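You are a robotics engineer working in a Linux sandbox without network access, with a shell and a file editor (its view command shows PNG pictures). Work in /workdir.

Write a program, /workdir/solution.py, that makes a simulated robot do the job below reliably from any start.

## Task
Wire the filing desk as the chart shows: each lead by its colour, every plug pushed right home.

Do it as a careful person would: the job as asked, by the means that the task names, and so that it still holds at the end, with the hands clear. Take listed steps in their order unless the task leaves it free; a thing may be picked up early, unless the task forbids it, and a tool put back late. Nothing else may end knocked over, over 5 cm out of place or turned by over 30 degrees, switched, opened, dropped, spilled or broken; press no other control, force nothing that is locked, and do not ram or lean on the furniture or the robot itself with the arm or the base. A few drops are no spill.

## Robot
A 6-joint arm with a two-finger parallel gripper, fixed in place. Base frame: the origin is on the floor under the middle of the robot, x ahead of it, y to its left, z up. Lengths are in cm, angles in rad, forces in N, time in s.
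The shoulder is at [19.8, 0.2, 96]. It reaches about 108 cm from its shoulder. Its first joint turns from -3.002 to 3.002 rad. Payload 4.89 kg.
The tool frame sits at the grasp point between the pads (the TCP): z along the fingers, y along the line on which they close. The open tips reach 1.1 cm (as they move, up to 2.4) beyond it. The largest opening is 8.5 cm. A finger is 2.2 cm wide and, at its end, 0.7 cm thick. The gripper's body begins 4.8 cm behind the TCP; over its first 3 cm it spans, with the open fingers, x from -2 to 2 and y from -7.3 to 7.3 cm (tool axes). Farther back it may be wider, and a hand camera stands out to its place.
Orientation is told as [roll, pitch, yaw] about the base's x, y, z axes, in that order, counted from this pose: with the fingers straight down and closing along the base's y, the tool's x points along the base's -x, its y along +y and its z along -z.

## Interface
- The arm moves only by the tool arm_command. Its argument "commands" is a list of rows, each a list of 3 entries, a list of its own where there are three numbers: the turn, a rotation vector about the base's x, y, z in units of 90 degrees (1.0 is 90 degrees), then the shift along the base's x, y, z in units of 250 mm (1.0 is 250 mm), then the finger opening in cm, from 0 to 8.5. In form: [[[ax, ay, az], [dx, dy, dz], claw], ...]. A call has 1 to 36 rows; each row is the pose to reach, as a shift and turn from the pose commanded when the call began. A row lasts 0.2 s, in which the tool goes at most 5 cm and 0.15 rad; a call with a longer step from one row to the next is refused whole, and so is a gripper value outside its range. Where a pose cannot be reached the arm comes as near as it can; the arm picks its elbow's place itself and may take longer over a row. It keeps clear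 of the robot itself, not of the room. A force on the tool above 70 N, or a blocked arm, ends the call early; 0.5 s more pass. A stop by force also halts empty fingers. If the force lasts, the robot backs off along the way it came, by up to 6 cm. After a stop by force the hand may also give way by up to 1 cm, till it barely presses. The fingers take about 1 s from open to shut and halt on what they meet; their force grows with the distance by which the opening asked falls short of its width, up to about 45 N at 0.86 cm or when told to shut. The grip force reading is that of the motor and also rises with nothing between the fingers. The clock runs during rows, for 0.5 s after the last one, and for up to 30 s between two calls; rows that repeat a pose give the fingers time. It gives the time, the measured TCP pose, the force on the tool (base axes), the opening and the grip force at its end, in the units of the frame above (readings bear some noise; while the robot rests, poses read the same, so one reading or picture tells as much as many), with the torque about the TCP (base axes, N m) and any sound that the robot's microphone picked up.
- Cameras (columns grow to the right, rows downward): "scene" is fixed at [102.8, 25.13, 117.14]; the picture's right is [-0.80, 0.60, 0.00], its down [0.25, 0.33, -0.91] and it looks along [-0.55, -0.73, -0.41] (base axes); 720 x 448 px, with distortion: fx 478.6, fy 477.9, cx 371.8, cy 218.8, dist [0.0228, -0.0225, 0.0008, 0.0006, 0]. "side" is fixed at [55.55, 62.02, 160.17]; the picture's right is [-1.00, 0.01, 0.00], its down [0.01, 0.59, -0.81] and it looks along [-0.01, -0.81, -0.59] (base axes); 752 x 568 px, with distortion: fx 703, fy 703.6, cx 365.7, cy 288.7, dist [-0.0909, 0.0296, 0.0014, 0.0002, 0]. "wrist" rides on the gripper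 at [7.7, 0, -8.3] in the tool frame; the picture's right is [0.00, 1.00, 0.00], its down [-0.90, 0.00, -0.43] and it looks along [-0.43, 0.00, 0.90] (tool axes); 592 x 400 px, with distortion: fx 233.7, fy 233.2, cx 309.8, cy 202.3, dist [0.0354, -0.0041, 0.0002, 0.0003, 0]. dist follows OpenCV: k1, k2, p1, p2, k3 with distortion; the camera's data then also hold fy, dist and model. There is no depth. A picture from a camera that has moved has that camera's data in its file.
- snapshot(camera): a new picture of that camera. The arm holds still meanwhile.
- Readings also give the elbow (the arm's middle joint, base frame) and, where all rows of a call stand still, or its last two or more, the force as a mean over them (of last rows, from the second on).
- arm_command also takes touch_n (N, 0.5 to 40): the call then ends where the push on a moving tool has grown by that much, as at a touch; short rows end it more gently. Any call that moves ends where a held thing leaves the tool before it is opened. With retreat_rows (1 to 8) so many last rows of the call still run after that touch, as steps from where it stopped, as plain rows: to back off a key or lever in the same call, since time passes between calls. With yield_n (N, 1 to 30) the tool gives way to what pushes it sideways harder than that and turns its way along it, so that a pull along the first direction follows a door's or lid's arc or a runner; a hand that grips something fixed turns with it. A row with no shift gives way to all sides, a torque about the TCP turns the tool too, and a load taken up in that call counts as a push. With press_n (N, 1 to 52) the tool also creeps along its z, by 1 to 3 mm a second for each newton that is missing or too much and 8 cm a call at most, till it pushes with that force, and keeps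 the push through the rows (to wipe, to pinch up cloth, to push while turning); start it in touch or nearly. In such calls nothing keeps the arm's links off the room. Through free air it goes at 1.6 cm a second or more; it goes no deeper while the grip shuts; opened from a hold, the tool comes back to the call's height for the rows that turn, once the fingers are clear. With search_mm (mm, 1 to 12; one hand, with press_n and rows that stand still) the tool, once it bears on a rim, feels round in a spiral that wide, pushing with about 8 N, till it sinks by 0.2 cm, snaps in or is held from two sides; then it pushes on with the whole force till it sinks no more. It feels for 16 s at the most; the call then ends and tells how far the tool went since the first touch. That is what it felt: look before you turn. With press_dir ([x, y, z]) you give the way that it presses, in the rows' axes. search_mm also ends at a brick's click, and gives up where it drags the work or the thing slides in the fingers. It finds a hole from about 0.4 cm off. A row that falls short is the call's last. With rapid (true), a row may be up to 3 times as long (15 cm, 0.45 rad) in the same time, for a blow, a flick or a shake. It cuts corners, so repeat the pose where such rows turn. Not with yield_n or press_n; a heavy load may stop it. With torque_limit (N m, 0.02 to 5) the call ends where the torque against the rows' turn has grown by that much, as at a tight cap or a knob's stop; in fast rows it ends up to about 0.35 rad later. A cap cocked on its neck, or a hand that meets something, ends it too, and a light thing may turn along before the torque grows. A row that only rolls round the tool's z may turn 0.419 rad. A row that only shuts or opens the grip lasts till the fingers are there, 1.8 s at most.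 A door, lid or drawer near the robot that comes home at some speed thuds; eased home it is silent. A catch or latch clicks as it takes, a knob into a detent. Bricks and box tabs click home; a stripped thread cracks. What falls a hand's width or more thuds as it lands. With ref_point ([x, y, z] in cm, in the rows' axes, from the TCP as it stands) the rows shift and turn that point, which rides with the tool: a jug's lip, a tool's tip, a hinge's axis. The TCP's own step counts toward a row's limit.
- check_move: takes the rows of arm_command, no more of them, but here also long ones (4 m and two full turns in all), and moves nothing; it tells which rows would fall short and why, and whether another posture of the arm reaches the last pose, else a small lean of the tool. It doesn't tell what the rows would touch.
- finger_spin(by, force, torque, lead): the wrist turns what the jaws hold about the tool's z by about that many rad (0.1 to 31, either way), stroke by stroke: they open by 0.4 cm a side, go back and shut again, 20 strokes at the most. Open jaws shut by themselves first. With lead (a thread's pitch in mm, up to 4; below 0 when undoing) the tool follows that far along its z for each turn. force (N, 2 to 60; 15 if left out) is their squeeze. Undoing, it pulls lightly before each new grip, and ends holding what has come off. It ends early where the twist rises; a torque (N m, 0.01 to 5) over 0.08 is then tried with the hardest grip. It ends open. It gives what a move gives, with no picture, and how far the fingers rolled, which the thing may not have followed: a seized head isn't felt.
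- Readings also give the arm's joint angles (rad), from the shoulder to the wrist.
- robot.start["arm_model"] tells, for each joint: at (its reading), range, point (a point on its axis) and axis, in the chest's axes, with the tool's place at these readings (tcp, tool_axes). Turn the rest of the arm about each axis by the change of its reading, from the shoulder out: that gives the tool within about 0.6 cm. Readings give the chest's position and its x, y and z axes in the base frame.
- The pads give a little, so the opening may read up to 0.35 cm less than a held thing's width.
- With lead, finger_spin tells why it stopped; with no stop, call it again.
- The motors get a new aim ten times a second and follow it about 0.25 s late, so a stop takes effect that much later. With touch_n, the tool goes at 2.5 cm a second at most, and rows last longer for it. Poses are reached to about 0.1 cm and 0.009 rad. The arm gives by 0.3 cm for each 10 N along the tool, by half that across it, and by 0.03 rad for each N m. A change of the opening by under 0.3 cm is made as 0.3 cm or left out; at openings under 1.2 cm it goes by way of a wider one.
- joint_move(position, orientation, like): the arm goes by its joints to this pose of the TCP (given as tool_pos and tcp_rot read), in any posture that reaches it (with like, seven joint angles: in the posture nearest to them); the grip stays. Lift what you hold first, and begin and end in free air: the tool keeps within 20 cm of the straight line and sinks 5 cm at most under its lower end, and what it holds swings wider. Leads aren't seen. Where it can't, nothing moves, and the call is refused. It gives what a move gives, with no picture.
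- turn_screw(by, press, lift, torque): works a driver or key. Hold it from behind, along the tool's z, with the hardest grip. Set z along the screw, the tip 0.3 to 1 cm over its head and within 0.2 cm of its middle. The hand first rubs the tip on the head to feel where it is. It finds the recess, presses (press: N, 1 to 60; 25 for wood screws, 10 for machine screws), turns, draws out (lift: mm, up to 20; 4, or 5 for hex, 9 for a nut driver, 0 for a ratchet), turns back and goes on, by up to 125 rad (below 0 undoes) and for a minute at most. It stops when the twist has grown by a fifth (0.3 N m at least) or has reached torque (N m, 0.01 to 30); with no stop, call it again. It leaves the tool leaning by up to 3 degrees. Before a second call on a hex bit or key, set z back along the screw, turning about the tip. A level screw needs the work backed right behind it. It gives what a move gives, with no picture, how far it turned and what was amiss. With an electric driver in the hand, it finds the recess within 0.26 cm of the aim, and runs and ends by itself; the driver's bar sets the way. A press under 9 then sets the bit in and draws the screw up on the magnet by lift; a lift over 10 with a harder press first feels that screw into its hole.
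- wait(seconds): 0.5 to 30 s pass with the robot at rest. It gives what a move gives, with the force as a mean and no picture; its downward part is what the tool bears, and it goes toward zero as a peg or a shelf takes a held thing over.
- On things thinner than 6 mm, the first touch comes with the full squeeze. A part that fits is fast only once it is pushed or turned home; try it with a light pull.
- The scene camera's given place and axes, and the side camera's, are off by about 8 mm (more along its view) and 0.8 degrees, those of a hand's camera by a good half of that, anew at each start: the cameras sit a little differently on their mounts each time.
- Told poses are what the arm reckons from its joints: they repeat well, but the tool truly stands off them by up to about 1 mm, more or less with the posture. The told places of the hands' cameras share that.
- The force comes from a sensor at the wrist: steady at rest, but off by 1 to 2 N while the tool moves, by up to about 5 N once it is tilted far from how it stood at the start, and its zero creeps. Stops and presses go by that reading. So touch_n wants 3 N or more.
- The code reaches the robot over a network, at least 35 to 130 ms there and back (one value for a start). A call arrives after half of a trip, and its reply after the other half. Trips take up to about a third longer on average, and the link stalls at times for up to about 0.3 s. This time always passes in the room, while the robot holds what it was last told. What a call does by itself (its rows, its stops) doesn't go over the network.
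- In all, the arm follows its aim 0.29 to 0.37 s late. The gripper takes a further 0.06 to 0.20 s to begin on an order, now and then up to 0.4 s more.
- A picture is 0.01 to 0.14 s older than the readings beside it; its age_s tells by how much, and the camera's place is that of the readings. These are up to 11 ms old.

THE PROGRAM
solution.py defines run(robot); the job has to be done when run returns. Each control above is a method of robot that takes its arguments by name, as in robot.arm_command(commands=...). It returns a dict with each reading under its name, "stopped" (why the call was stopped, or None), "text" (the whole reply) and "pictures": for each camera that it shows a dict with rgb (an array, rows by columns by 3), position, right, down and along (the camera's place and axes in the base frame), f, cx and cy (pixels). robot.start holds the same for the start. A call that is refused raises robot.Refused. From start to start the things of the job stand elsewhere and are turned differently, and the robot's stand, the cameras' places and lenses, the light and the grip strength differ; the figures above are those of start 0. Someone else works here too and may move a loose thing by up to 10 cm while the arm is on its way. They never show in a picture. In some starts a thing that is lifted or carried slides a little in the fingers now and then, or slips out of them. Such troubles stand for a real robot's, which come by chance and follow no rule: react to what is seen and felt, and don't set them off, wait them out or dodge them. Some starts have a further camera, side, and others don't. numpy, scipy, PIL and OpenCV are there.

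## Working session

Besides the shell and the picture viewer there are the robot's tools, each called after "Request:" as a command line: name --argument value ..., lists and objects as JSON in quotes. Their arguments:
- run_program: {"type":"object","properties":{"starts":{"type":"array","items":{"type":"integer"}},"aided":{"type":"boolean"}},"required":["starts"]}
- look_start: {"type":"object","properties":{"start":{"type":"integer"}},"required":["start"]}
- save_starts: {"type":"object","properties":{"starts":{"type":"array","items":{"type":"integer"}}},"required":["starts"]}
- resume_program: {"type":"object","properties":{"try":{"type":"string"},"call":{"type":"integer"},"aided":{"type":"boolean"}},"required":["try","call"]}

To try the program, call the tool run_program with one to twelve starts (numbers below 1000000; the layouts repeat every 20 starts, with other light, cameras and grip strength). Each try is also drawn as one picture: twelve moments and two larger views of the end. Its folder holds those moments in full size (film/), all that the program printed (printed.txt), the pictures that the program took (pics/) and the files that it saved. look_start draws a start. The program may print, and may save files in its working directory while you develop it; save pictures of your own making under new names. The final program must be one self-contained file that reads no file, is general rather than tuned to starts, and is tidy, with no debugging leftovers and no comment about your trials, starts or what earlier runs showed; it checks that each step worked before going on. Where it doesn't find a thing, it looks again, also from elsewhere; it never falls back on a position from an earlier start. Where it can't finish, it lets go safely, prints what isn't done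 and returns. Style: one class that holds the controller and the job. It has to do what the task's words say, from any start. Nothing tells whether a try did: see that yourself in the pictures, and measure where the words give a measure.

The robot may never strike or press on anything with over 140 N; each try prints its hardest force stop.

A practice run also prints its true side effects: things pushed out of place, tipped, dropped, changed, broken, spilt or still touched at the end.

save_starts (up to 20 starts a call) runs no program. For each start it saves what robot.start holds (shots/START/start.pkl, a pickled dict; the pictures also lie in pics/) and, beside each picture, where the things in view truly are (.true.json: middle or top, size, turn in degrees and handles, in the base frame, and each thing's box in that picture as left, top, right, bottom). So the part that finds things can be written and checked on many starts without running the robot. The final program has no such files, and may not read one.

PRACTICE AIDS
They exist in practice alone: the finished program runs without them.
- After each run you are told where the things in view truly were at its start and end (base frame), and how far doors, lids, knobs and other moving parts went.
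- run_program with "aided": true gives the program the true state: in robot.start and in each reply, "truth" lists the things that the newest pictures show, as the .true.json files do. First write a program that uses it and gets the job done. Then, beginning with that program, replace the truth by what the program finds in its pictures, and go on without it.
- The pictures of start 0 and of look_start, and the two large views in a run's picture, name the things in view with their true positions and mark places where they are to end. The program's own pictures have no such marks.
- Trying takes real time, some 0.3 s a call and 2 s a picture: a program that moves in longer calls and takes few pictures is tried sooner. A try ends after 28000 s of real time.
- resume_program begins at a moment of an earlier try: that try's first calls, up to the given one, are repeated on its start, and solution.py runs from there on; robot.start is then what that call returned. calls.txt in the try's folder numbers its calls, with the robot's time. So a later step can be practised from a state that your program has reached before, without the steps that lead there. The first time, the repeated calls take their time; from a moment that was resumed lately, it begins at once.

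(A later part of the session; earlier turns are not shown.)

View /workdir/view/a.jpg

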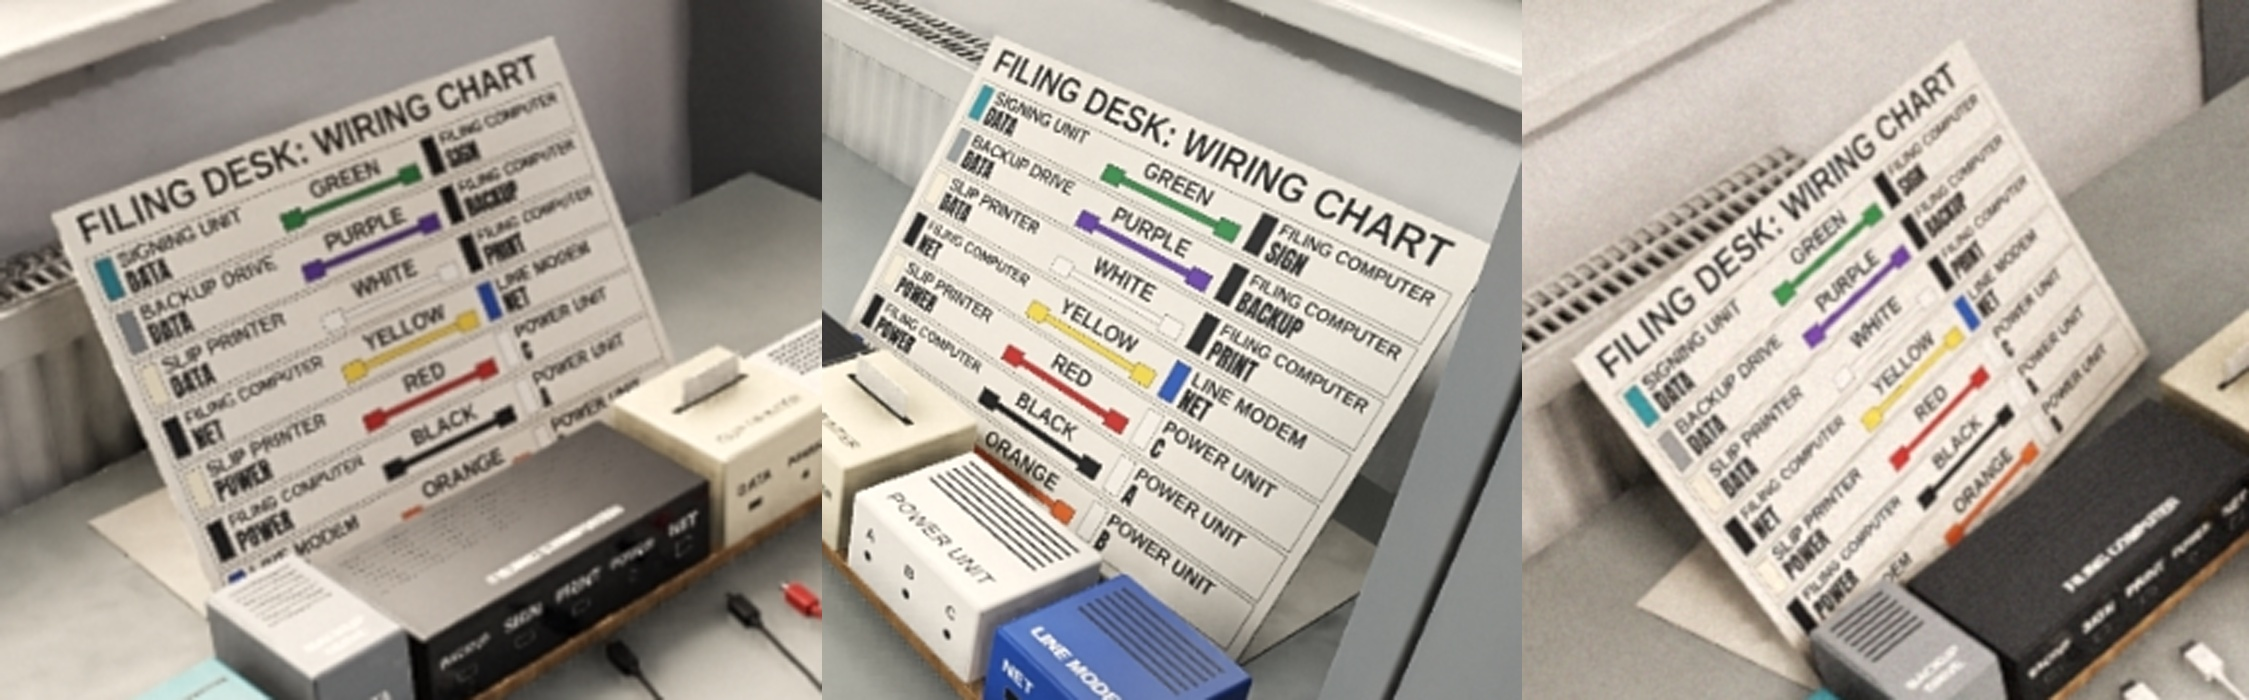

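View /workdir/runs/002_start7/pics/000_side.png

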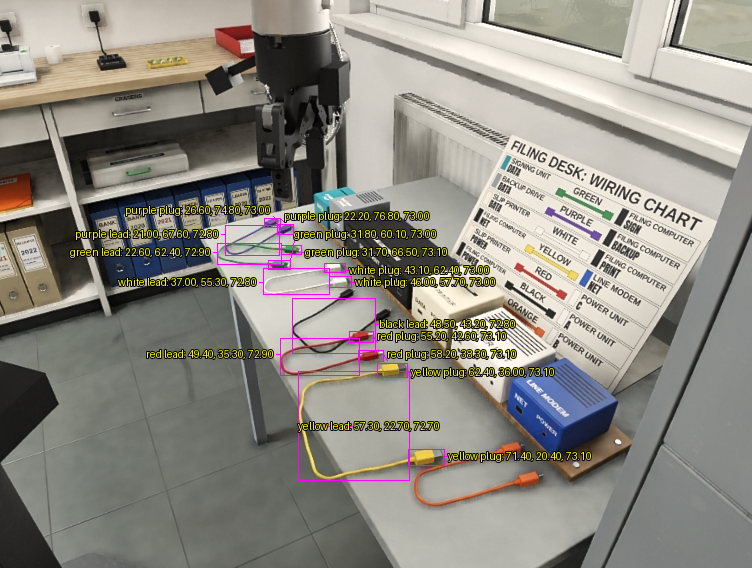

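```bash
cd /workdir; cat > dev/common.py <<'E'
import pickle, cv2, numpy as np, json, glob
def load(i): return pickle.load(open(f'/workdir/shots/{i}/start.pkl','rb'))
def truth(i):
    T={}
    for f in glob.glob(f'/workdir/shots/{i}/pics/*.true.json'):
        for t in json.load(open(f))['things']:
            T[(t['name'],tuple(t['centre']))]=t
    return list(T.values())
def proj(p,X):
    X=np.asarray(X,float); d=X-np.asarray(p['position'])
    x=d@np.asarray(p['right']); y=d@np.asarray(p['down']); z=d@np.asarray(p['along'])
    z=np.where(z>1e-3,z,np.nan)
    x=x/z;y=y/z; k1,k2,p1,p2,k3=p.get('dist',[0]*5)
    r2=x*x+y*y; r2=np.where(r2<4,r2,np.nan); g=1+r2*(k1+r2*(k2+r2*k3))
    xd=x*g+2*p1*x*y+p2*(r2+2*x*x); yd=y*g+p1*(r2+2*y*y)+2*p2*x*y
    return np.stack([p['f']*xd+p['cx'],p.get('fy',p['f'])*yd+p['cy']],-1)
def warp(p,X,interp=cv2.INTER_CUBIC):
    uv=np.nan_to_num(proj(p,X),nan=-100).astype(np.float32)
    return cv2.remap(p['rgb'],uv[...,0],uv[...,1],interp)
E
python3 - <<'E'
import sys; sys.path.insert(0,'dev')
from common import *
ims=[]
for i in range(20):
    s=load(i)
    g=np.arange(110,-110,-0.5)
    X,Y=np.meshgrid(g+10,g,indexing='ij')
    P=np.stack([X,Y,np.full_like(X,72.5)],-1)
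    im=warp(s['pictures']['side'],P)[...,::-1].copy()
    cv2.circle(im,(220,int((110+10-6)*2)),6,(0,0,255),-1)
    cv2.putText(im,str(i),(10,30),0,1,(0,255,255),2)
    ims.append(im)
cv2.imwrite('view/a.jpg',np.vstack([np.hstack(ims[k:k+5]) for k in range(0,20,5)]))
E
```

```text
(no output)
```

View /workdir/view/a.jpg

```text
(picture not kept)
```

```bash
cd /workdir; cat > dev/head.py <<'E'
import numpy as np, cv2, pickle, time
from scipy.spatial.transform import Rotation as Rot
DOWN=np.diag([-1.,1.,-1.])
def ori(yaw,tilt,roll=0):
    return Rot.from_euler('z',yaw).as_matrix()@Rot.from_euler('xy',[roll,-tilt]).as_matrix()@DOWN
class A:
    def __init__(s,robot):
        s.r=robot; s.st=robot.start; s.p,s.R=s.meas(); s.claw=8.5; s.shots=[]
    def meas(s):
        return np.array(s.st['tool_pos'],float), Rot.from_euler('xyz',s.st['tcp_rot']).as_matrix()@DOWN
    def go(s,p,R=None,claw=None,step=4.,hold=0,**kw):
        R=s.R if R is None else R; p=np.array(p,float)
        if claw is not None: s.claw=claw
        rv=Rot.from_matrix(R@s.R.T).as_rotvec(); d=p-s.p
        n=int(max(1,np.ceil(np.linalg.norm(d)/step),np.ceil(np.linalg.norm(rv)/0.12)))
        rows=[[(rv*k/n/(np.pi/2)).tolist(),(d*k/n/25).tolist(),s.claw] for k in list(range(1,n+1))+[n]*hold]
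        t=time.time()
        s.st=s.r.arm_command(commands=rows,**kw)
        s.p,s.R=p,R
        m=s.meas()
        print('go',np.round(p,2),'err',np.round(m[0]-p,2),np.round(Rot.from_matrix(m[1]@R.T).as_rotvec(),3),'F',s.st['contact_force'],'w',s.st['grip_width'],s.st['grasp_force'],'stop',s.st['stopped'],'t',s.st['time_s'],'real',round(time.time()-t,1))
        if s.st['stopped']: s.p=m[0]; print(s.st['text'])
        return s.st
    def snap(s,cam='wrist'):
        t=time.time()
        r=s.r.snapshot(camera=cam)
        p=dict(r['pictures'][cam]); p['tool']=s.meas(); p['cam']=cam
        s.shots.append(p); print('snap',len(s.shots)-1,round(time.time()-t,1), r.get('time_s'))
        return r
    def save(s):
        pickle.dump(s.shots,open('shots.pkl','wb'))
E
cat dev/head.py > solution.py; cat >> solution.py <<'E'
def run(robot):
    a=A(robot)
    r=a.go([60,35,100],ori(0,0)); print(r['text']); print(r.keys(), r['pictures'].keys())
    r=a.snap(); print(r['text']); print(r.keys())
    for y in [35,10,-15]:
        a.go([68,y,95],ori(0,0)); a.snap()
    for y in [-25,-15,-5,5,15,25,35,45]:
        a.go([76,y,79],ori(0,0.35)); a.snap()
    for y in [42,33,24,15,6,-3,-12,-21]:
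        a.go([74,y,76.5],ori(0,0.0)); a.snap()
    a.go([70,0,95],ori(0,0))
    a.save()
E
```

```text
(no output)
```

Request:
run_program --starts '[16]'

```text
start 16: the program ran to its end; ended at 34 s after 41 calls; force stops 0; side effects: none; picture: runs/003_start16/film.png
truly, at the start (base frame, cm): green lead middle [65.8, 39.1, 72.8]; green plug middle [75.8, 39.7, 73.0], turned -111.0 degrees; green plug middle [73.4, 33.6, 73.0], turned -111.0 degrees; purple lead middle [59.6, 45.5, 72.8]; purple plug middle [68.4, 48.0, 73.0], turned -91.0 degrees; purple plug middle [68.4, 43.0, 73.0], turned -91.0 degrees; white lead middle [64.3, 26.7, 72.8]; white plug middle [73.3, 29.5, 73.0], turned -90.0 degrees; white plug middle [73.3, 24.0, 73.0], turned -90.0 degrees; yellow lead middle [60.4, -7.2, 72.7]; yellow plug middle [74.0, -3.2, 73.1], turned -113.0 degrees; yellow plug middle [67.1, -19.8, 73.1], turned -112.0 degrees; red lead middle [64.3, 4.8, 72.8]; red plug middle [73.5, 6.1, 73.1], turned -98.0 degrees; red plug middle [72.8, 1.0, 73.1], turned -98.0 degrees; black lead middle [65.6, 17.2, 72.8]
truly, at the end (base frame, cm): green lead middle [65.8, 39.1, 72.8]; green plug middle [75.8, 39.7, 73.0], turned -111.0 degrees; green plug middle [73.4, 33.6, 73.0], turned -111.0 degrees; purple lead middle [59.6, 45.5, 72.8]; purple plug middle [68.4, 48.0, 73.0], turned -91.0 degrees; purple plug middle [68.4, 43.0, 73.0], turned -91.0 degrees; white lead middle [64.3, 26.7, 72.8]; white plug middle [73.3, 29.5, 73.0], turned -90.0 degrees; white plug middle [73.3, 24.0, 73.0], turned -90.0 degrees; yellow lead middle [60.4, -7.2, 72.7]; yellow plug middle [74.0, -3.2, 73.1], turned -113.0 degrees; yellow plug middle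 [67.1, -19.8, 73.1], turned -112.0 degrees; red lead middle [64.3, 4.8, 72.8]; red plug middle [73.5, 6.1, 73.1], turned -98.0 degrees; red plug middle [72.8, 1.0, 73.1], turned -98.0 degrees; black lead middle [65.6, 17.2, 72.8]
ap 2 0.7 None
go [ 68. -15.  95.] err [-0.04  0.01 -0.02] [0.005 0.    0.   ] F [0.4, 0.2, -0.3] w 8.51 0.0 stop None t 7.8 real 1.2
snap 3 0.5 None
go [ 76. -25.  79.] err [-0.03  0.05  0.  ] [-0.002 -0.001  0.001] F [-0.7, 1.0, -0.4] w 8.51 0.0 stop None t 9.8 real 1.0
snap 4 0.6 None
go [ 76. -15.  79.] err [-0.04  0.01  0.02] [-0.005 -0.002 -0.001] F [-1.3, 0.7, -0.1] w 8.51 0.3 stop None t 11.2 real 0.7
snap 5 0.7 None
go [76. -5. 79.] err [-0.01 -0.03  0.02] [-0.003 -0.002 -0.   ] F [-0.8, 0.3, -0.3] w 8.51 0.0 stop None t 12.7 real 0.8
snap 6 0.5 None
go [76.  5. 79.] err [-0.02  0.03  0.  ] [-0.003 -0.002 -0.   ] F [-1.1, 0.6, -0.7] w 8.51 0.0 stop None t 14.1 real 0.8
snap 7 0.5 None
go [76. 15. 79.] err [-0.06  0.06 -0.02] [-0.005 -0.001 -0.001] F [-1.2, 0.4, -0.1] w 8.51 0.2 stop None t 15.5 real 0.8
snap 8 0.5 None
go [76. 25. 79.] err [-0.04  0.04  0.01] [-0.005 -0.001 -0.001] F [-1.1, 0.8, -0.6] w 8.51 0.0 stop None t 16.9 real 0.8
snap 9 0.7 None
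go [76. 35. 79.] err [-0.02  0.06  0.01] [-0.005 -0.001 -0.001] F [-0.6, 0.4, -0.5] w 8.51 0.1 stop None t 18.4 real 0.8
snap 10 0.5 None
go [76. 45. 79.] err [-0.04 -0.02  0.02] [-0.005 -0.001 -0.001] F [-0.9, 0.8, -0.6] w 8.51 0.2 stop None t 19.8 real 0.8
snap 11 0.5 None
go [74.  42.  76.5] err [-0.01  0.05  0.04] [-0.002  0.002  0.002] F [0.6, 0.2, -0.3] w 8.51 0.1 stop None t 21.4 real 0.8
snap 12 0.5 None
go [74.  33.  76.5] err [ 0.   -0.02  0.05] [-0.     0.002  0.002] F [0.3, 0.2, -0.3] w 8.51 0.0 stop None t 22.8 real 0.8
snap 13 0.7 None
go [74.  24.  76.5] err [-0.03 -0.03  0.05] [-0.     0.002  0.002] F [-0.1, 0.1, -0.5] w 8.51 0.1 stop None t 24.2 real 0.8
snap 14 0.5 None
go [74.  15.  76.5] err [ 0.   -0.03  0.01] [-0.     0.002  0.002] F [0.1, 0.1, -0.9] w 8.51 0.1 stop None t 25.6 real 0.8
snap 15 0.5 None
go [74.   6.  76.5] err [-0.04  0.03  0.02] [-0.     0.002  0.002] F [0.4, -0.3, -1.2] w 8.51 0.1 stop None t 27.1 real 0.8
snap 16 0.4 None
go [74.  -3.  76.5] err [-0.03  0.    0.02] [-0.     0.002  0.002] F [0.2, -0.4, -0.8] w 8.51 0.0 stop None t 28.5 real 0.8
snap 17 0.6 None
go [ 74.  -12.   76.5] err [0.01 0.03 0.05] [-0.     0.002  0.002] F [0.1, -0.2, -0.4] w 8.51 0.1 stop None t 29.9 real 0.8
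snap 18 0.5 None
go [ 74.  -21.   76.5] err [-0.05  0.01 -0.03] [-0.     0.002  0.002] F [0.5, 0.0, -0.9] w 8.51 0.1 stop None t 31.3 real 0.8
snap 19 0.5 None
go [70.  0. 95.] err [-0.06  0.02  0.01] [-0.004  0.002  0.002] F [0.4, -0.7, -0.9] w 8.51 0.1 stop None t 33.7 real 1.4
```

```bash
cd /workdir; ls runs/003_start16 runs/003_start16/pics | head -30; head -42 runs/003_start16/printed.txt | cut -c1-330; python3 - <<'E'
import pickle,cv2,numpy as np
S=pickle.load(open('runs/003_start16/shots.pkl','rb'))
def mont(ids,n,name,k=1.5):
    ims=[cv2.resize(S[i]['rgb'][...,::-1],None,fx=k,fy=k,interpolation=cv2.INTER_CUBIC) for i in ids]
    cv2.imwrite(name,np.vstack([np.hstack(ims[j:j+n]) for j in range(0,len(ims),n)]))
mont([2,10,8,5],2,'view/a.jpg')
E
```

```text
runs/003_start16:
calls.txt
film
film.png
pics
printed.txt
shots.pkl
solution.py

runs/003_start16/pics:
000_scene.json
000_scene.png
000_side.json
000_side.png
000_wrist.json
000_wrist.png
002_wrist.json
002_wrist.png
004_wrist.json
004_wrist.png
007_wrist.json
007_wrist.png
009_wrist.json
009_wrist.png
011_wrist.json
011_wrist.png
014_wrist.json
014_wrist.png
016_wrist.json
016_wrist.png
go [ 60.  35. 100.] err [ 0.02  0.02 -0.02] [ 0.002  0.004 -0.   ] F [-0.1, 0.0, -0.4] w 8.51 0.1 stop None t 1.9 real 1.2
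time_s: 1.9
tool_pos: [60.02, 35.02, 99.98]
tcp_rot: [0.002, 0.004, 0.0]
contact_force: [-0.1, 0.0, -0.4]
ft_torque: [-0.01, -0.02, 0.0]
grip_width: 8.51
grasp_force: 0.1
joint angles: [0.365, 0.372, 0.0, 1.492, 1.862, 1.567, 0.365]
elbow: [20.19, 6.2, 135.61]
joints allow a turn about the tool's z of: [2.618, -3.316]
chest position: [0.02, -0.0, 96.0]
chest axes: [[1.0, -0.0001, 0.0], [0.0001, 1.0, 0.0], [0.0, 0.0, 1.0]]
dict_keys(['stopped', 'text', 'time_s', 'tool_pos', 'tcp_rot', 'contact_force', 'ft_torque', 'grip_width', 'grasp_force', 'joint angles', 'elbow', "joints allow a turn about the tool's z of", 'chest position', 'chest axes', 'pictures']) dict_keys([])
snap 0 0.5 None
taken
dict_keys(['stopped', 'text', 'taken', 'pictures'])
go [68. 35. 95.] err [-0.01  0.08 -0.07] [ 0.002  0.004 -0.   ] F [0.1, -0.3, -0.4] w 8.51 0.1 stop None t 3.4 real 0.8
snap 1 0.5 None
go [68. 10. 95.] err [-0.06  0.01  0.02] [0.005 0.    0.   ] F [0.4, 0.0, -0.9] w 8.51 0.1 stop None t 5.6 real 1.2
snap 2 0.7 None
go [ 68. -15.  95.] err [-0.04  0.01 -0.02] [0.005 0.    0.   ] F [0.4, 0.2, -0.3] w 8.51 0.0 stop None t 7.8 real 1.2
snap 3 0.5 None
go [ 76. -25.  79.] err [-0.03  0.05  0.  ] [-0.002 -0.001  0.001] F [-0.7, 1.0, -0.4] w 8.51 0.0 stop None t 9.8 real 1.0
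snap 4 0.6 None
go [ 76. -15.  79.] err [-0.04  0.01  0.02] [-0.005 -0.002 -0.001] F [-1.3, 0.7, -0.1] w 8.51 0.3 stop None t 11.2 real 0.7
snap 5 0.7 None
go [76. -5. 79.] err [-0.01 -0.03  0.02] [-0.003 -0.002 -0.   ] F [-0.8, 0.3, -0.3] w 8.51 0.0 stop None t 12.7 real 0.8
snap 6 0.5 None
go [76.  5. 79.] err [-0.02  0.03  0.  ] [-0.003 -0.002 -0.   ] F [-1.1, 0.6, -0.7] w 8.51 0.0 stop None t 14.1 real 0.8
snap 7 0.5 None
go [76. 15. 79.] err [-0.06  0.06 -0.02] [-0.005 -0.001 -0.001] F [-1.2, 0.4, -0.1] w 8.51 0.2 stop None t 15.5 real 0.8
snap 8 0.5 None
go [76. 25. 79.] err [-0.04  0.04  0.01] [-0.005 -0.001 -0.001] F [-1.1, 0.8, -0.6] w 8.51 0.0 stop None t 16.9 real 0.8
snap 9 0.7 None
go [76. 35. 79.] err [-0.02  0.06  0.01] [-0.005 -0.001 -0.001] F [-0.6, 0.4, -0.5] w 8.51 0.1 stop None t 18.4 real 0.8
snap 10 0.5 None
go [76. 45. 79.] err [-0.04 -0.02  0.02] [-0.005 -0.001 -0.001] F [-0.9, 0.8, -0.6] w 8.51 0.2 stop None t 19.8 real 0.8
snap 11 0.5 None
go [74.  42.  76.5] err [-0.01  0.05  0.04] [-0.002  0.002  0.002] F [0.6, 0.2, -0.3] w 8.51 0.1 stop None t 21.4 real 0.8
snap 12 0.5 None
go [74.  33.  76.5] err [ 0.   -0.02  0.05] [-0.     0.002  0.002] F [0.3, 0.2, -0.3] w 8.51 0.0 stop None t 22.8 real 0.8
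```

View /workdir/view/a.jpg

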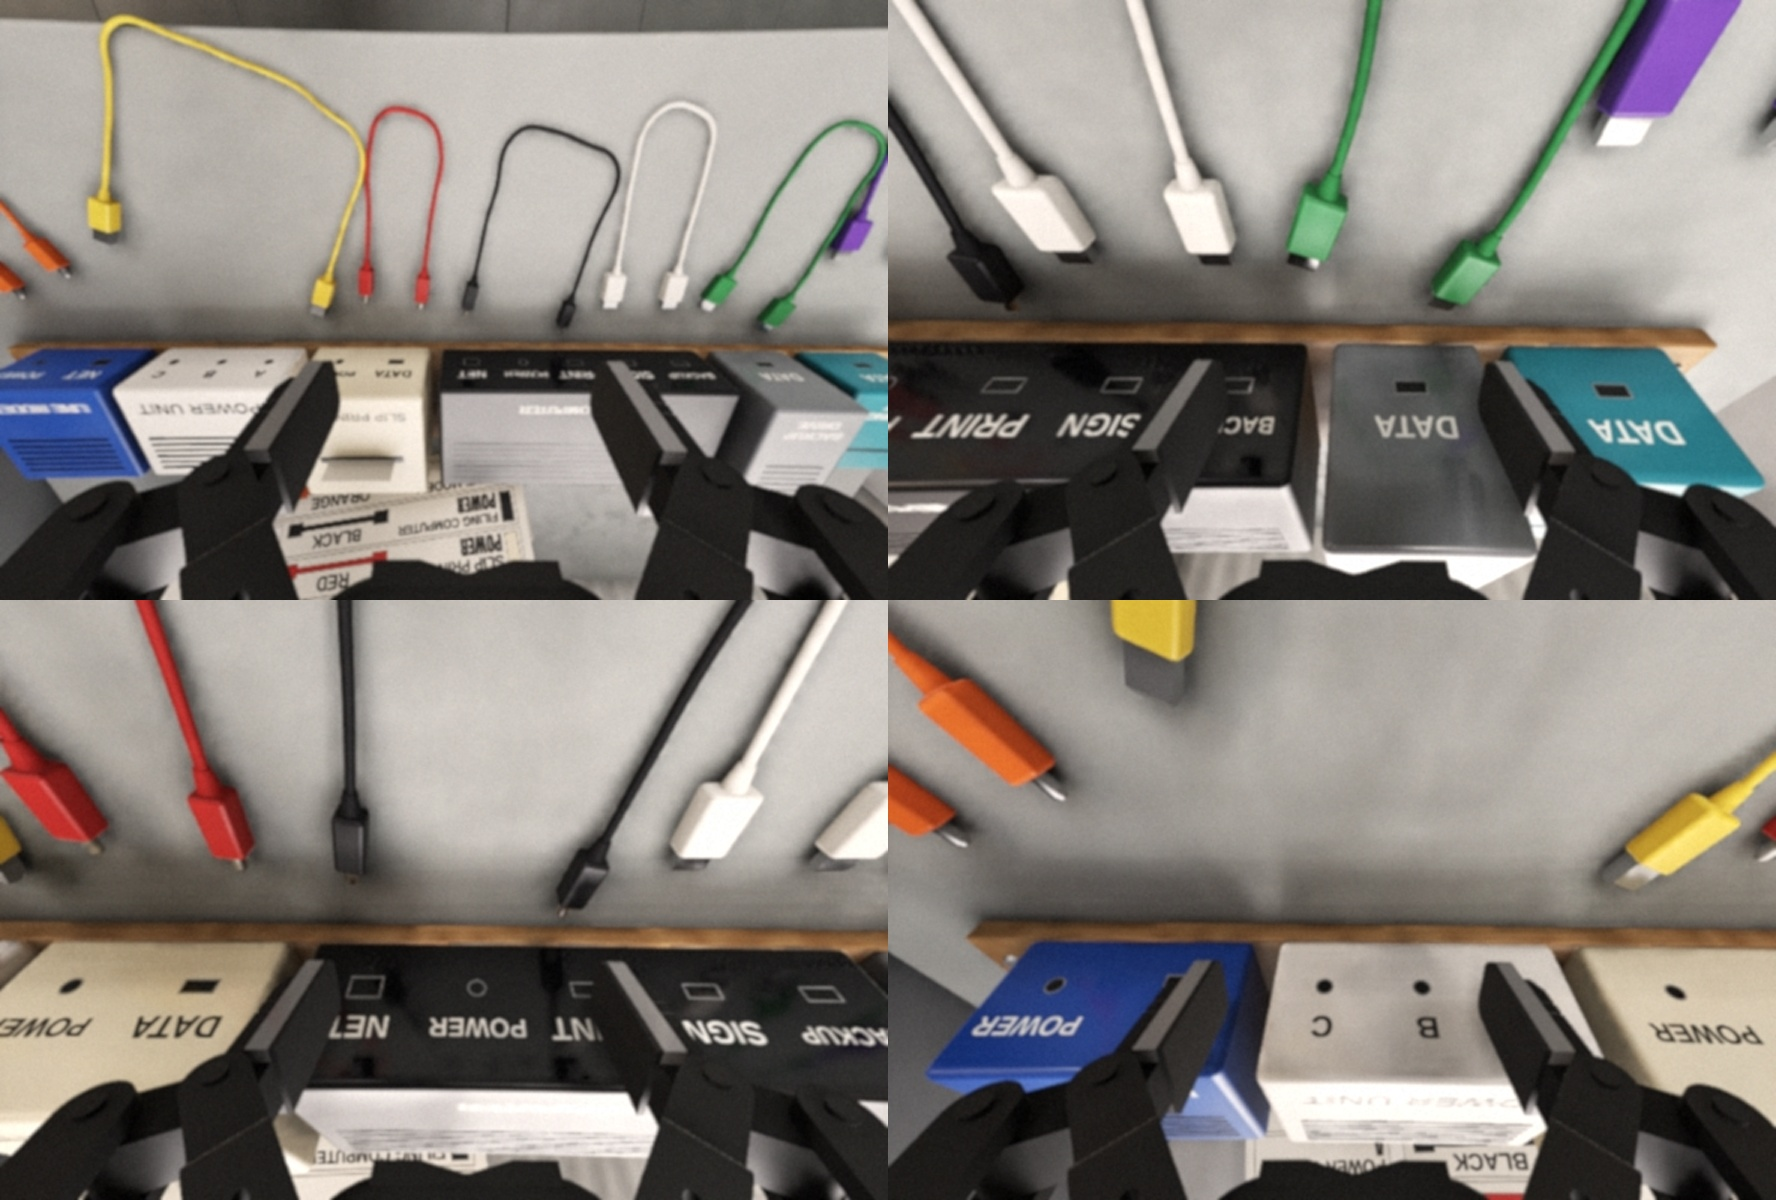

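```bash
cd /workdir; python3 - <<'E'
import sys; sys.path.insert(0,'dev')
from common import *
S=pickle.load(open('runs/003_start16/shots.pkl','rb'))
def ray(p,uv):
    K=np.array([[p['f'],0,p['cx']],[0,p['fy'],p['cy']],[0,0,1]])
    x,y=cv2.undistortPoints(np.array([[uv]],float),K,np.array(p['dist']))[0,0]
    d=x*p['right']+y*p['down']+p['along']; return p['position'],d/np.linalg.norm(d)
def tri(obs):
    A=np.zeros((3,3));b=np.zeros(3)
    for i,uv in obs:
        o,d=ray(S[i],uv); M=np.eye(3)-np.outer(d,d); A+=M;b+=M@o
    return np.linalg.solve(A,b)
print(tri([(10,((1004-888)/1.5,385/1.5)),(8,(585/1.5,(989-600)/1.5))]))
print(tri([(10,((1238-888)/1.5,385/1.5)),(8,(822/1.5,(994-600)/1.5))]))
print(tri([(5,((1675-888)/1.5,392/1.5)),(8,(70/1.5,(986-600)/1.5))]))
for p in S[:3]:
    t,R=p['tool']; print(R.T@(p['position']-t), R.T@p['along'], R.T@p['right'])
E
```

```text
[79.33607855 20.16705043 75.96510806]
[79.36999712 29.99439138 76.00354716]
[79.21650759 -1.54209056 76.05674033]
[ 7.73305831 -0.1035015  -8.24935734] [-4.31012971e-01 -5.04767740e-04  9.02383967e-01] [1.05199186e-04 1.00000060e+00 7.00411665e-04]
[ 7.70301855 -0.10352126 -8.23947744] [-4.31412168e-01 -5.04364544e-04  9.02182369e-01] [3.05197586e-04 1.00000060e+00 7.01211661e-04]
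[ 7.69       -0.08884855 -8.23054712] [-0.4299     -0.00151452  0.90290371] [2.00000000e-04 1.00000400e+00 1.70002042e-03]
```

```bash
cd /workdir; python3 - <<'E'
import sys; sys.path.insert(0,'dev')
from common import *
S=pickle.load(open('runs/003_start16/shots.pkl','rb'))
k=20
ys=np.arange(52,-36,-1/k); zs=np.arange(84,71.5,-1/k)
Z,Y=np.meshgrid(zs,ys,indexing='ij')
P=np.stack([np.full_like(Y,79.3),Y,Z],-1)
ims=[]
for ids in [(4,6,8,10),(5,7,9,11),(12,13,14,15,16,17,18,19)]:
    out=np.zeros(P.shape,np.uint8); best=np.full(Y.shape,1e9)
    for i in ids:
        w=warp(S[i],P); d=abs(Y-S[i]['position'][1]); m=d<best; out[m]=w[m]; best=np.minimum(best,d)
    ims.append(out[...,::-1])
im=np.vstack(ims).copy()
for y in range(-35,52,5):
    cv2.putText(im,str(y),(int((52-y)*k)-8,12),0,0.4,(0,0,255),1); cv2.line(im,(int((52-y)*k),14),(int((52-y)*k),22),(0,0,255))
for z in range(72,84): cv2.putText(im,str(z),(0,int((84-z)*k)+4),0,0.4,(0,0,255),1)
cv2.imwrite('view/a.jpg',im)
ims=[cv2.resize(S[i]['rgb'][::-1,::-1,::-1],None,fx=1.5,fy=1.5,interpolation=cv2.INTER_CUBIC) for i in (12,19)]
cv2.imwrite('view/b.jpg',np.hstack(ims))
E
```

```text
(no output)
```

View /workdir/view/a.jpg

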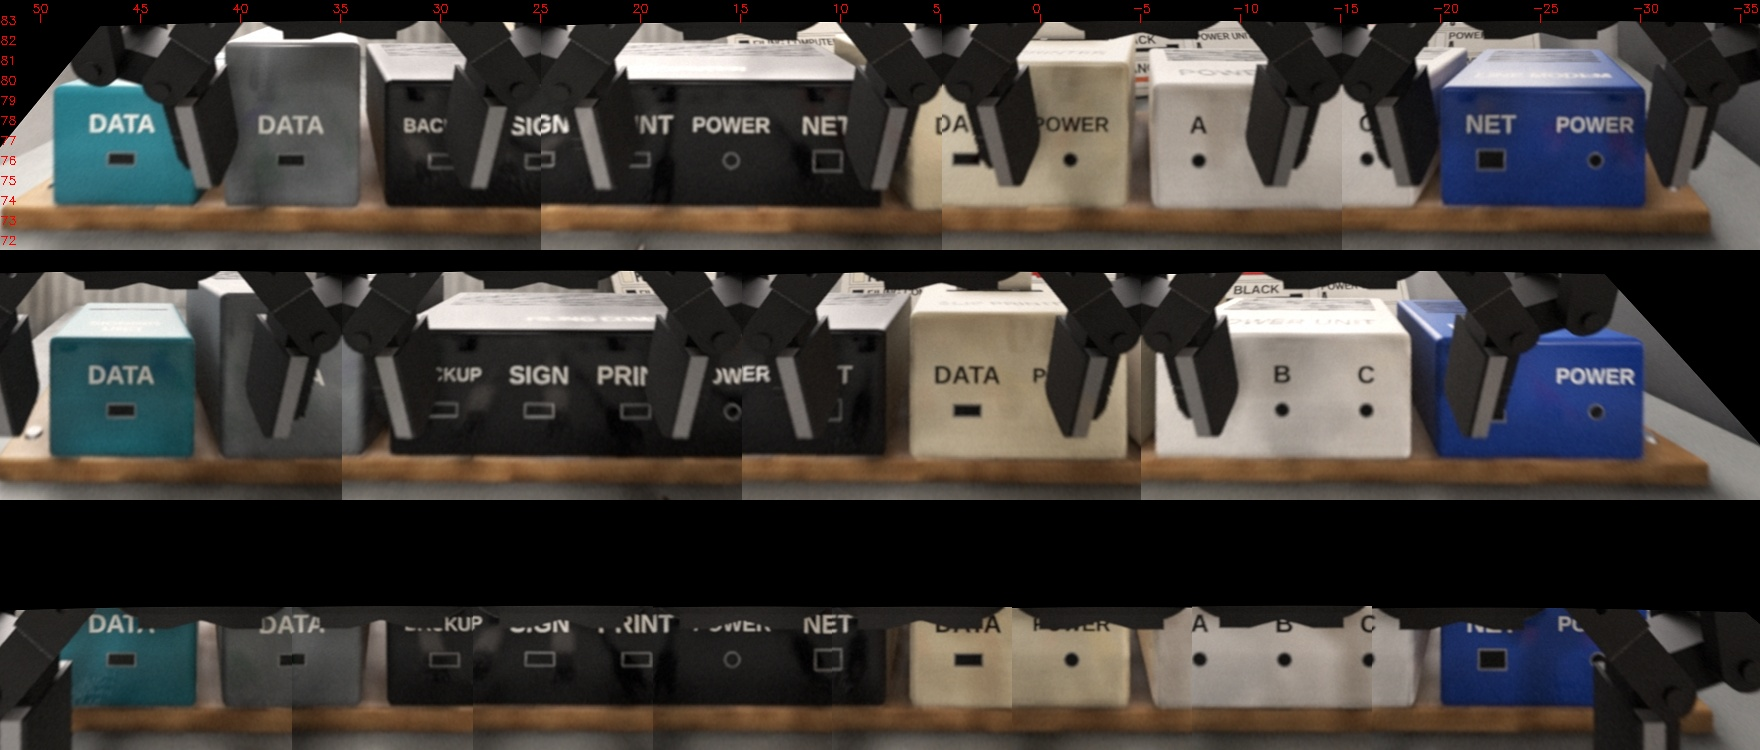

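View /workdir/view/b.jpg

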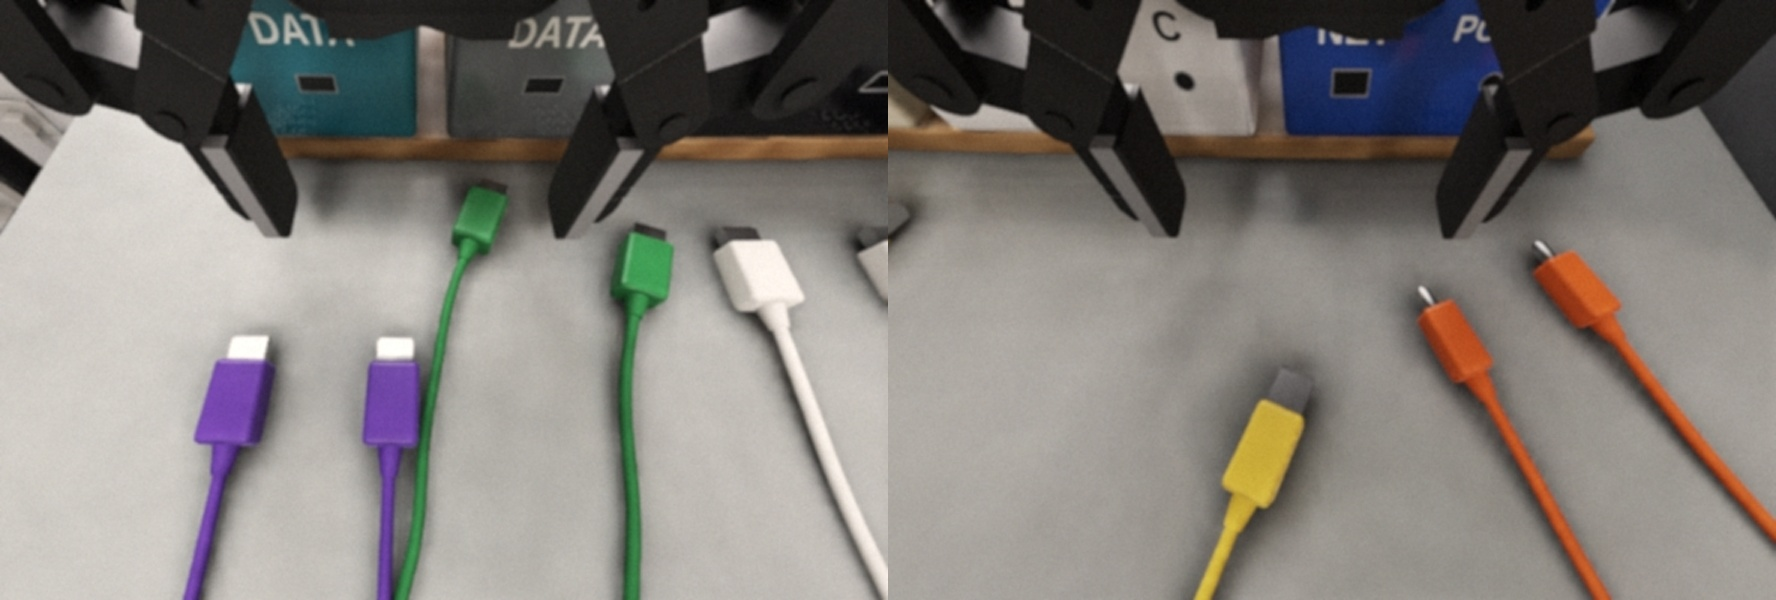

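```bash
cd /workdir; python3 - <<'E'
import sys; sys.path.insert(0,'dev')
from common import *
S=pickle.load(open('runs/003_start16/shots.pkl','rb'))
k=40
def top(i,c,z,r=3.5):
    g=np.arange(r,-r,-1/k)
    X,Y=np.meshgrid(g+c[0],g+c[1],indexing='ij')
    im=warp(S[i],np.stack([X,Y,np.full_like(X,z)],-1))[...,::-1].copy()
    n=len(g)
    for j in range(-3,4):
        cv2.line(im,(0,n//2+j*k),(12,n//2+j*k),(0,0,255));cv2.line(im,(n//2+j*k,0),(n//2+j*k,12),(0,0,255))
    cv2.drawMarker(im,(n//2,n//2),(0,0,255),cv2.MARKER_CROSS,10)
    return im
ims=[top(12,(68.4,43),73.6),top(11,(68.4,43),73.6),top(14,(73.3,24),73.6),top(9,(73.3,24),73.6),top(19,(67.1,-19.8),73.8),top(17,(74,-3.2),73.8),top(16,(73.5,6.1),73.7),top(7,(73.5,6.1),73.7),top(1,(73.3,29.5),73.6),top(2,(73.5,6.1),73.7)]
cv2.imwrite('view/a.jpg',np.vstack([np.hstack(ims[:5]),np.hstack(ims[5:])]))
E
```

```text
(no output)
```

View /workdir/view/a.jpg

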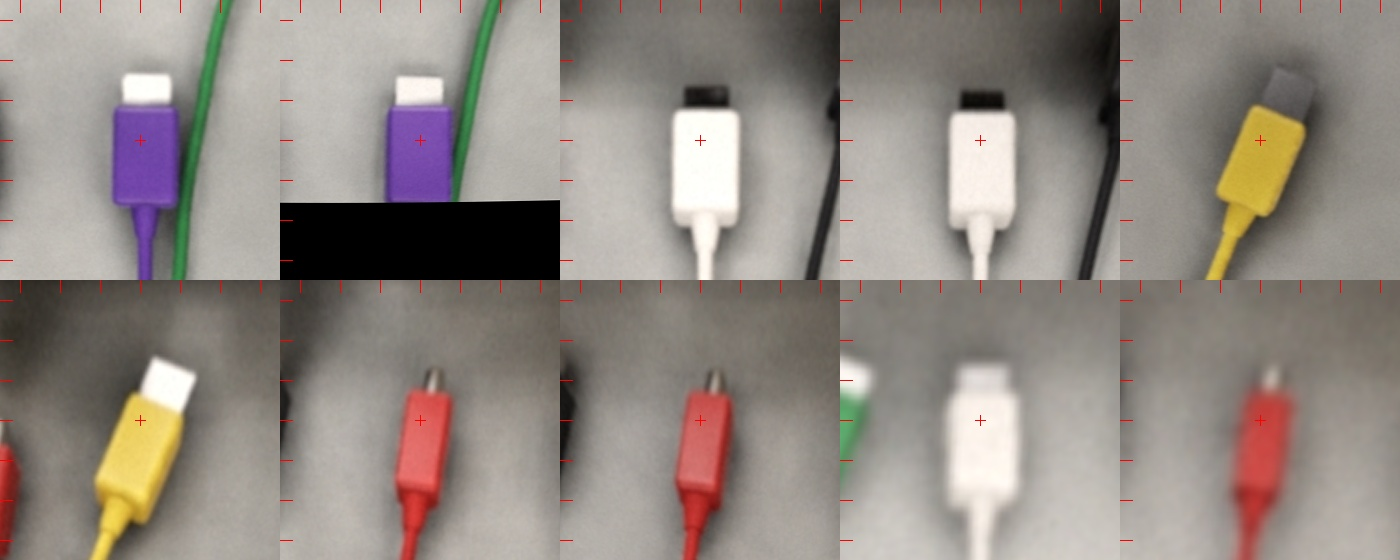

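```bash
cd /workdir; cat dev/head.py > solution.py; cat >> solution.py <<'E'
def run(robot):
    a=A(robot)
    a.go([60,20,95],ori(0,0))
    for w in [8.5,5,3.5,2.5,1.7,0]:
        a.go([68,-11,77.5],ori(0,0),claw=w,hold=5)
        a.go([68,-11,72.5],step=0.15,touch_n=4)
        a.snap()
    th=0.2
    R=ori(0,th)
    a.go([68,-11,80],R,claw=3.2)
    def tcp(c,R,d=1.85): return np.array(c)-d*R[:,2]
    a.go(tcp([72.6,24,78],R)); a.snap()
    a.go(tcp([72.6,24,73.35],R),step=1); a.snap()
    a.go(a.p,claw=0,hold=2); a.snap(); a.snap('side')
    a.go(tcp([72.6,24,76.3],R),step=1); a.snap()
    a.go(tcp([75.5,20.25,76.3],R),step=1); a.snap()
    for x in np.arange(76.3,78.4,0.15):
        r=a.go(tcp([x,20.25,76.3],R),hold=2)
        print(r['text'].split('grip_width')[0].replace('\n',' '))
        if r['contact_force'][0]<-40: break
    a.snap(); a.snap('scene'); a.snap('side')
    a.save()
E
```

```text
(no output)
```

Request:
run_program --starts '[16]'

```text
start 16: the program ran to its end; ended at 76 s after 47 calls; force stops 0; side effects: efile white lead b is still touched; picture: runs/004_start16/film.png
truly, at the start (base frame, cm): green lead middle [65.8, 39.1, 72.8]; green plug middle [75.8, 39.7, 73.0], turned -111.0 degrees; green plug middle [73.4, 33.6, 73.0], turned -111.0 degrees; purple lead middle [59.6, 45.5, 72.8]; purple plug middle [68.4, 48.0, 73.0], turned -91.0 degrees; purple plug middle [68.4, 43.0, 73.0], turned -91.0 degrees; white lead middle [64.3, 26.7, 72.8]; white plug middle [73.3, 29.5, 73.0], turned -90.0 degrees; white plug middle [73.3, 24.0, 73.0], turned -90.0 degrees; yellow lead middle [60.4, -7.2, 72.7]; yellow plug middle [74.0, -3.2, 73.1], turned -113.0 degrees; yellow plug middle [67.1, -19.8, 73.1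], turned -112.0 degrees; red lead middle [64.3, 4.8, 72.8]; red plug middle [73.5, 6.1, 73.1], turned -98.0 degrees; red plug middle [72.8, 1.0, 73.1], turned -98.0 degrees; black lead middle [65.6, 17.2, 72.8]
truly, at the end (base frame, cm): green lead middle [65.8, 39.1, 72.8]; green plug middle [75.8, 39.7, 73.0], turned -111.0 degrees; green plug middle [73.4, 33.6, 73.0], turned -111.0 degrees; purple lead middle [59.6, 45.5, 72.8]; purple plug middle [68.4, 48.0, 73.0], turned -91.0 degrees; purple plug middle [68.4, 43.0, 73.0], turned -91.0 degrees; white lead middle [67.0, 22.5, 73.8]; white plug middle [73.5, 29.4, 73.0], turned -71.0 degrees; white plug middle [77.4, 20.3, 76.0], turned -90.0 degrees; yellow lead middle [60.4, -7.2, 72.7]; yellow plug middle [74.0, -3.2, 73.1], turned -113.0 degrees; yellow plug middle [67.1, -19.8, 73.1], turned -112.0 degrees; red lead middle [64.3, 4.8, 72.8]; red plug middle [73.5, 6.1, 73.1], turned -98.0 degrees; red plug middle [72.8, 1.0, 73.1], turned -98.0 degrees; black lead middle [65.6, 17.2, 72.8]
e: [-0.12, -0.03, -0.02] 
go [76.68 20.25 78.11] err [-0.32  0.   -0.03] [0.    0.008 0.   ] F [-12.6, -1.0, 2.5] w 1.68 37.4 stop None t 66.0 real 1.4
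time_s: 66.0 tool_pos: [76.36, 20.25, 78.08] tcp_rot: [0.0, -0.192, 0.0] contact_force: [-12.6, -1.0, 2.5] mean force: [-12.28, -0.87, 2.27] ft_torque: [-0.1, 0.05, 0.0] 
go [76.83 20.25 78.11] err [-0.46  0.   -0.02] [0.    0.012 0.   ] F [-16.4, -1.2, 3.2] w 1.68 37.7 stop None t 67.3 real 1.1
time_s: 67.3 tool_pos: [76.37, 20.25, 78.09] tcp_rot: [0.0, -0.188, 0.0] contact_force: [-16.4, -1.2, 3.2] mean force: [-16.15, -1.06, 3.21] ft_torque: [-0.08, 0.12, 0.03] 
go [76.98 20.25 78.11] err [-0.6   0.   -0.01] [-0.     0.015  0.002] F [-20.6, -1.1, 4.0] w 1.68 37.7 stop None t 68.7 real 1.4
time_s: 68.7 tool_pos: [76.38, 20.25, 78.1] tcp_rot: [0.0, -0.185, 0.002] contact_force: [-20.6, -1.1, 4.0] mean force: [-20.16, -1.41, 3.97] ft_torque: [-0.09, 0.21, 0.05] 
go [77.13 20.25 78.11] err [-0.75  0.01 -0.01] [-0.002  0.017 -0.   ] F [-23.6, -2.7, 4.3] w 1.68 37.9 stop None t 70.0 real 1.5
time_s: 70.0 tool_pos: [76.38, 20.26, 78.1] tcp_rot: [-0.002, -0.183, 0.0] contact_force: [-23.6, -2.7, 4.3] mean force: [-23.52, -2.56, 4.41] ft_torque: [-0.11, 0.22, 0.02] 
go [77.28 20.25 78.11] err [-0.89  0.   -0.  ] [-0.002  0.022 -0.   ] F [-27.9, -2.6, 5.3] w 1.68 38.0 stop None t 71.4 real 1.8
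time_s: 71.4 tool_pos: [76.39, 20.25, 78.11] tcp_rot: [-0.002, -0.178, 0.0] contact_force: [-27.9, -2.6, 5.3] mean force: [-27.86, -2.84, 5.16] ft_torque: [-0.15, 0.33, 0.03] 
go [77.43 20.25 78.11] err [-1.01  0.   -0.  ] [-0.002  0.025  0.002] F [-32.0, -3.0, 5.8] w 1.68 38.0 stop None t 72.7 real 1.2
time_s: 72.7 tool_pos: [76.42, 20.25, 78.11] tcp_rot: [-0.002, -0.175, 0.002] contact_force: [-32.0, -3.0, 5.8] mean force: [-31.98, -2.8, 5.83] ft_torque: [-0.09, 0.39, 0.03] 
go [77.58 20.25 78.11] err [-1.16  0.01  0.01] [-0.003  0.029 -0.001] F [-36.5, -2.8, 6.5] w 1.68 37.9 stop None t 74.0 real 1.5
time_s: 74.0 tool_pos: [76.42, 20.26, 78.12] tcp_rot: [-0.003, -0.171, 0.0] contact_force: [-36.5, -2.8, 6.5] mean force: [-36.33, -2.75, 6.51] ft_torque: [-0.12, 0.45, 0.01] 
go [77.73 20.25 78.11] err [-1.29  0.01  0.02] [-0.005  0.036 -0.001] F [-43.4, -4.5, 7.5] w 1.68 37.2 stop None t 75.5 real 1.7
time_s: 75.5 tool_pos: [76.44, 20.26, 78.13] tcp_rot: [-0.005, -0.164, 0.0] contact_force: [-43.4, -4.5, 7.5] mean force: [-43.0, -4.14, 7.47] ft_torque: [-0.17, 0.6, -0.04] 
snap 12 0.5 None
snap 13 0.6 None
snap 14 0.6 None
```

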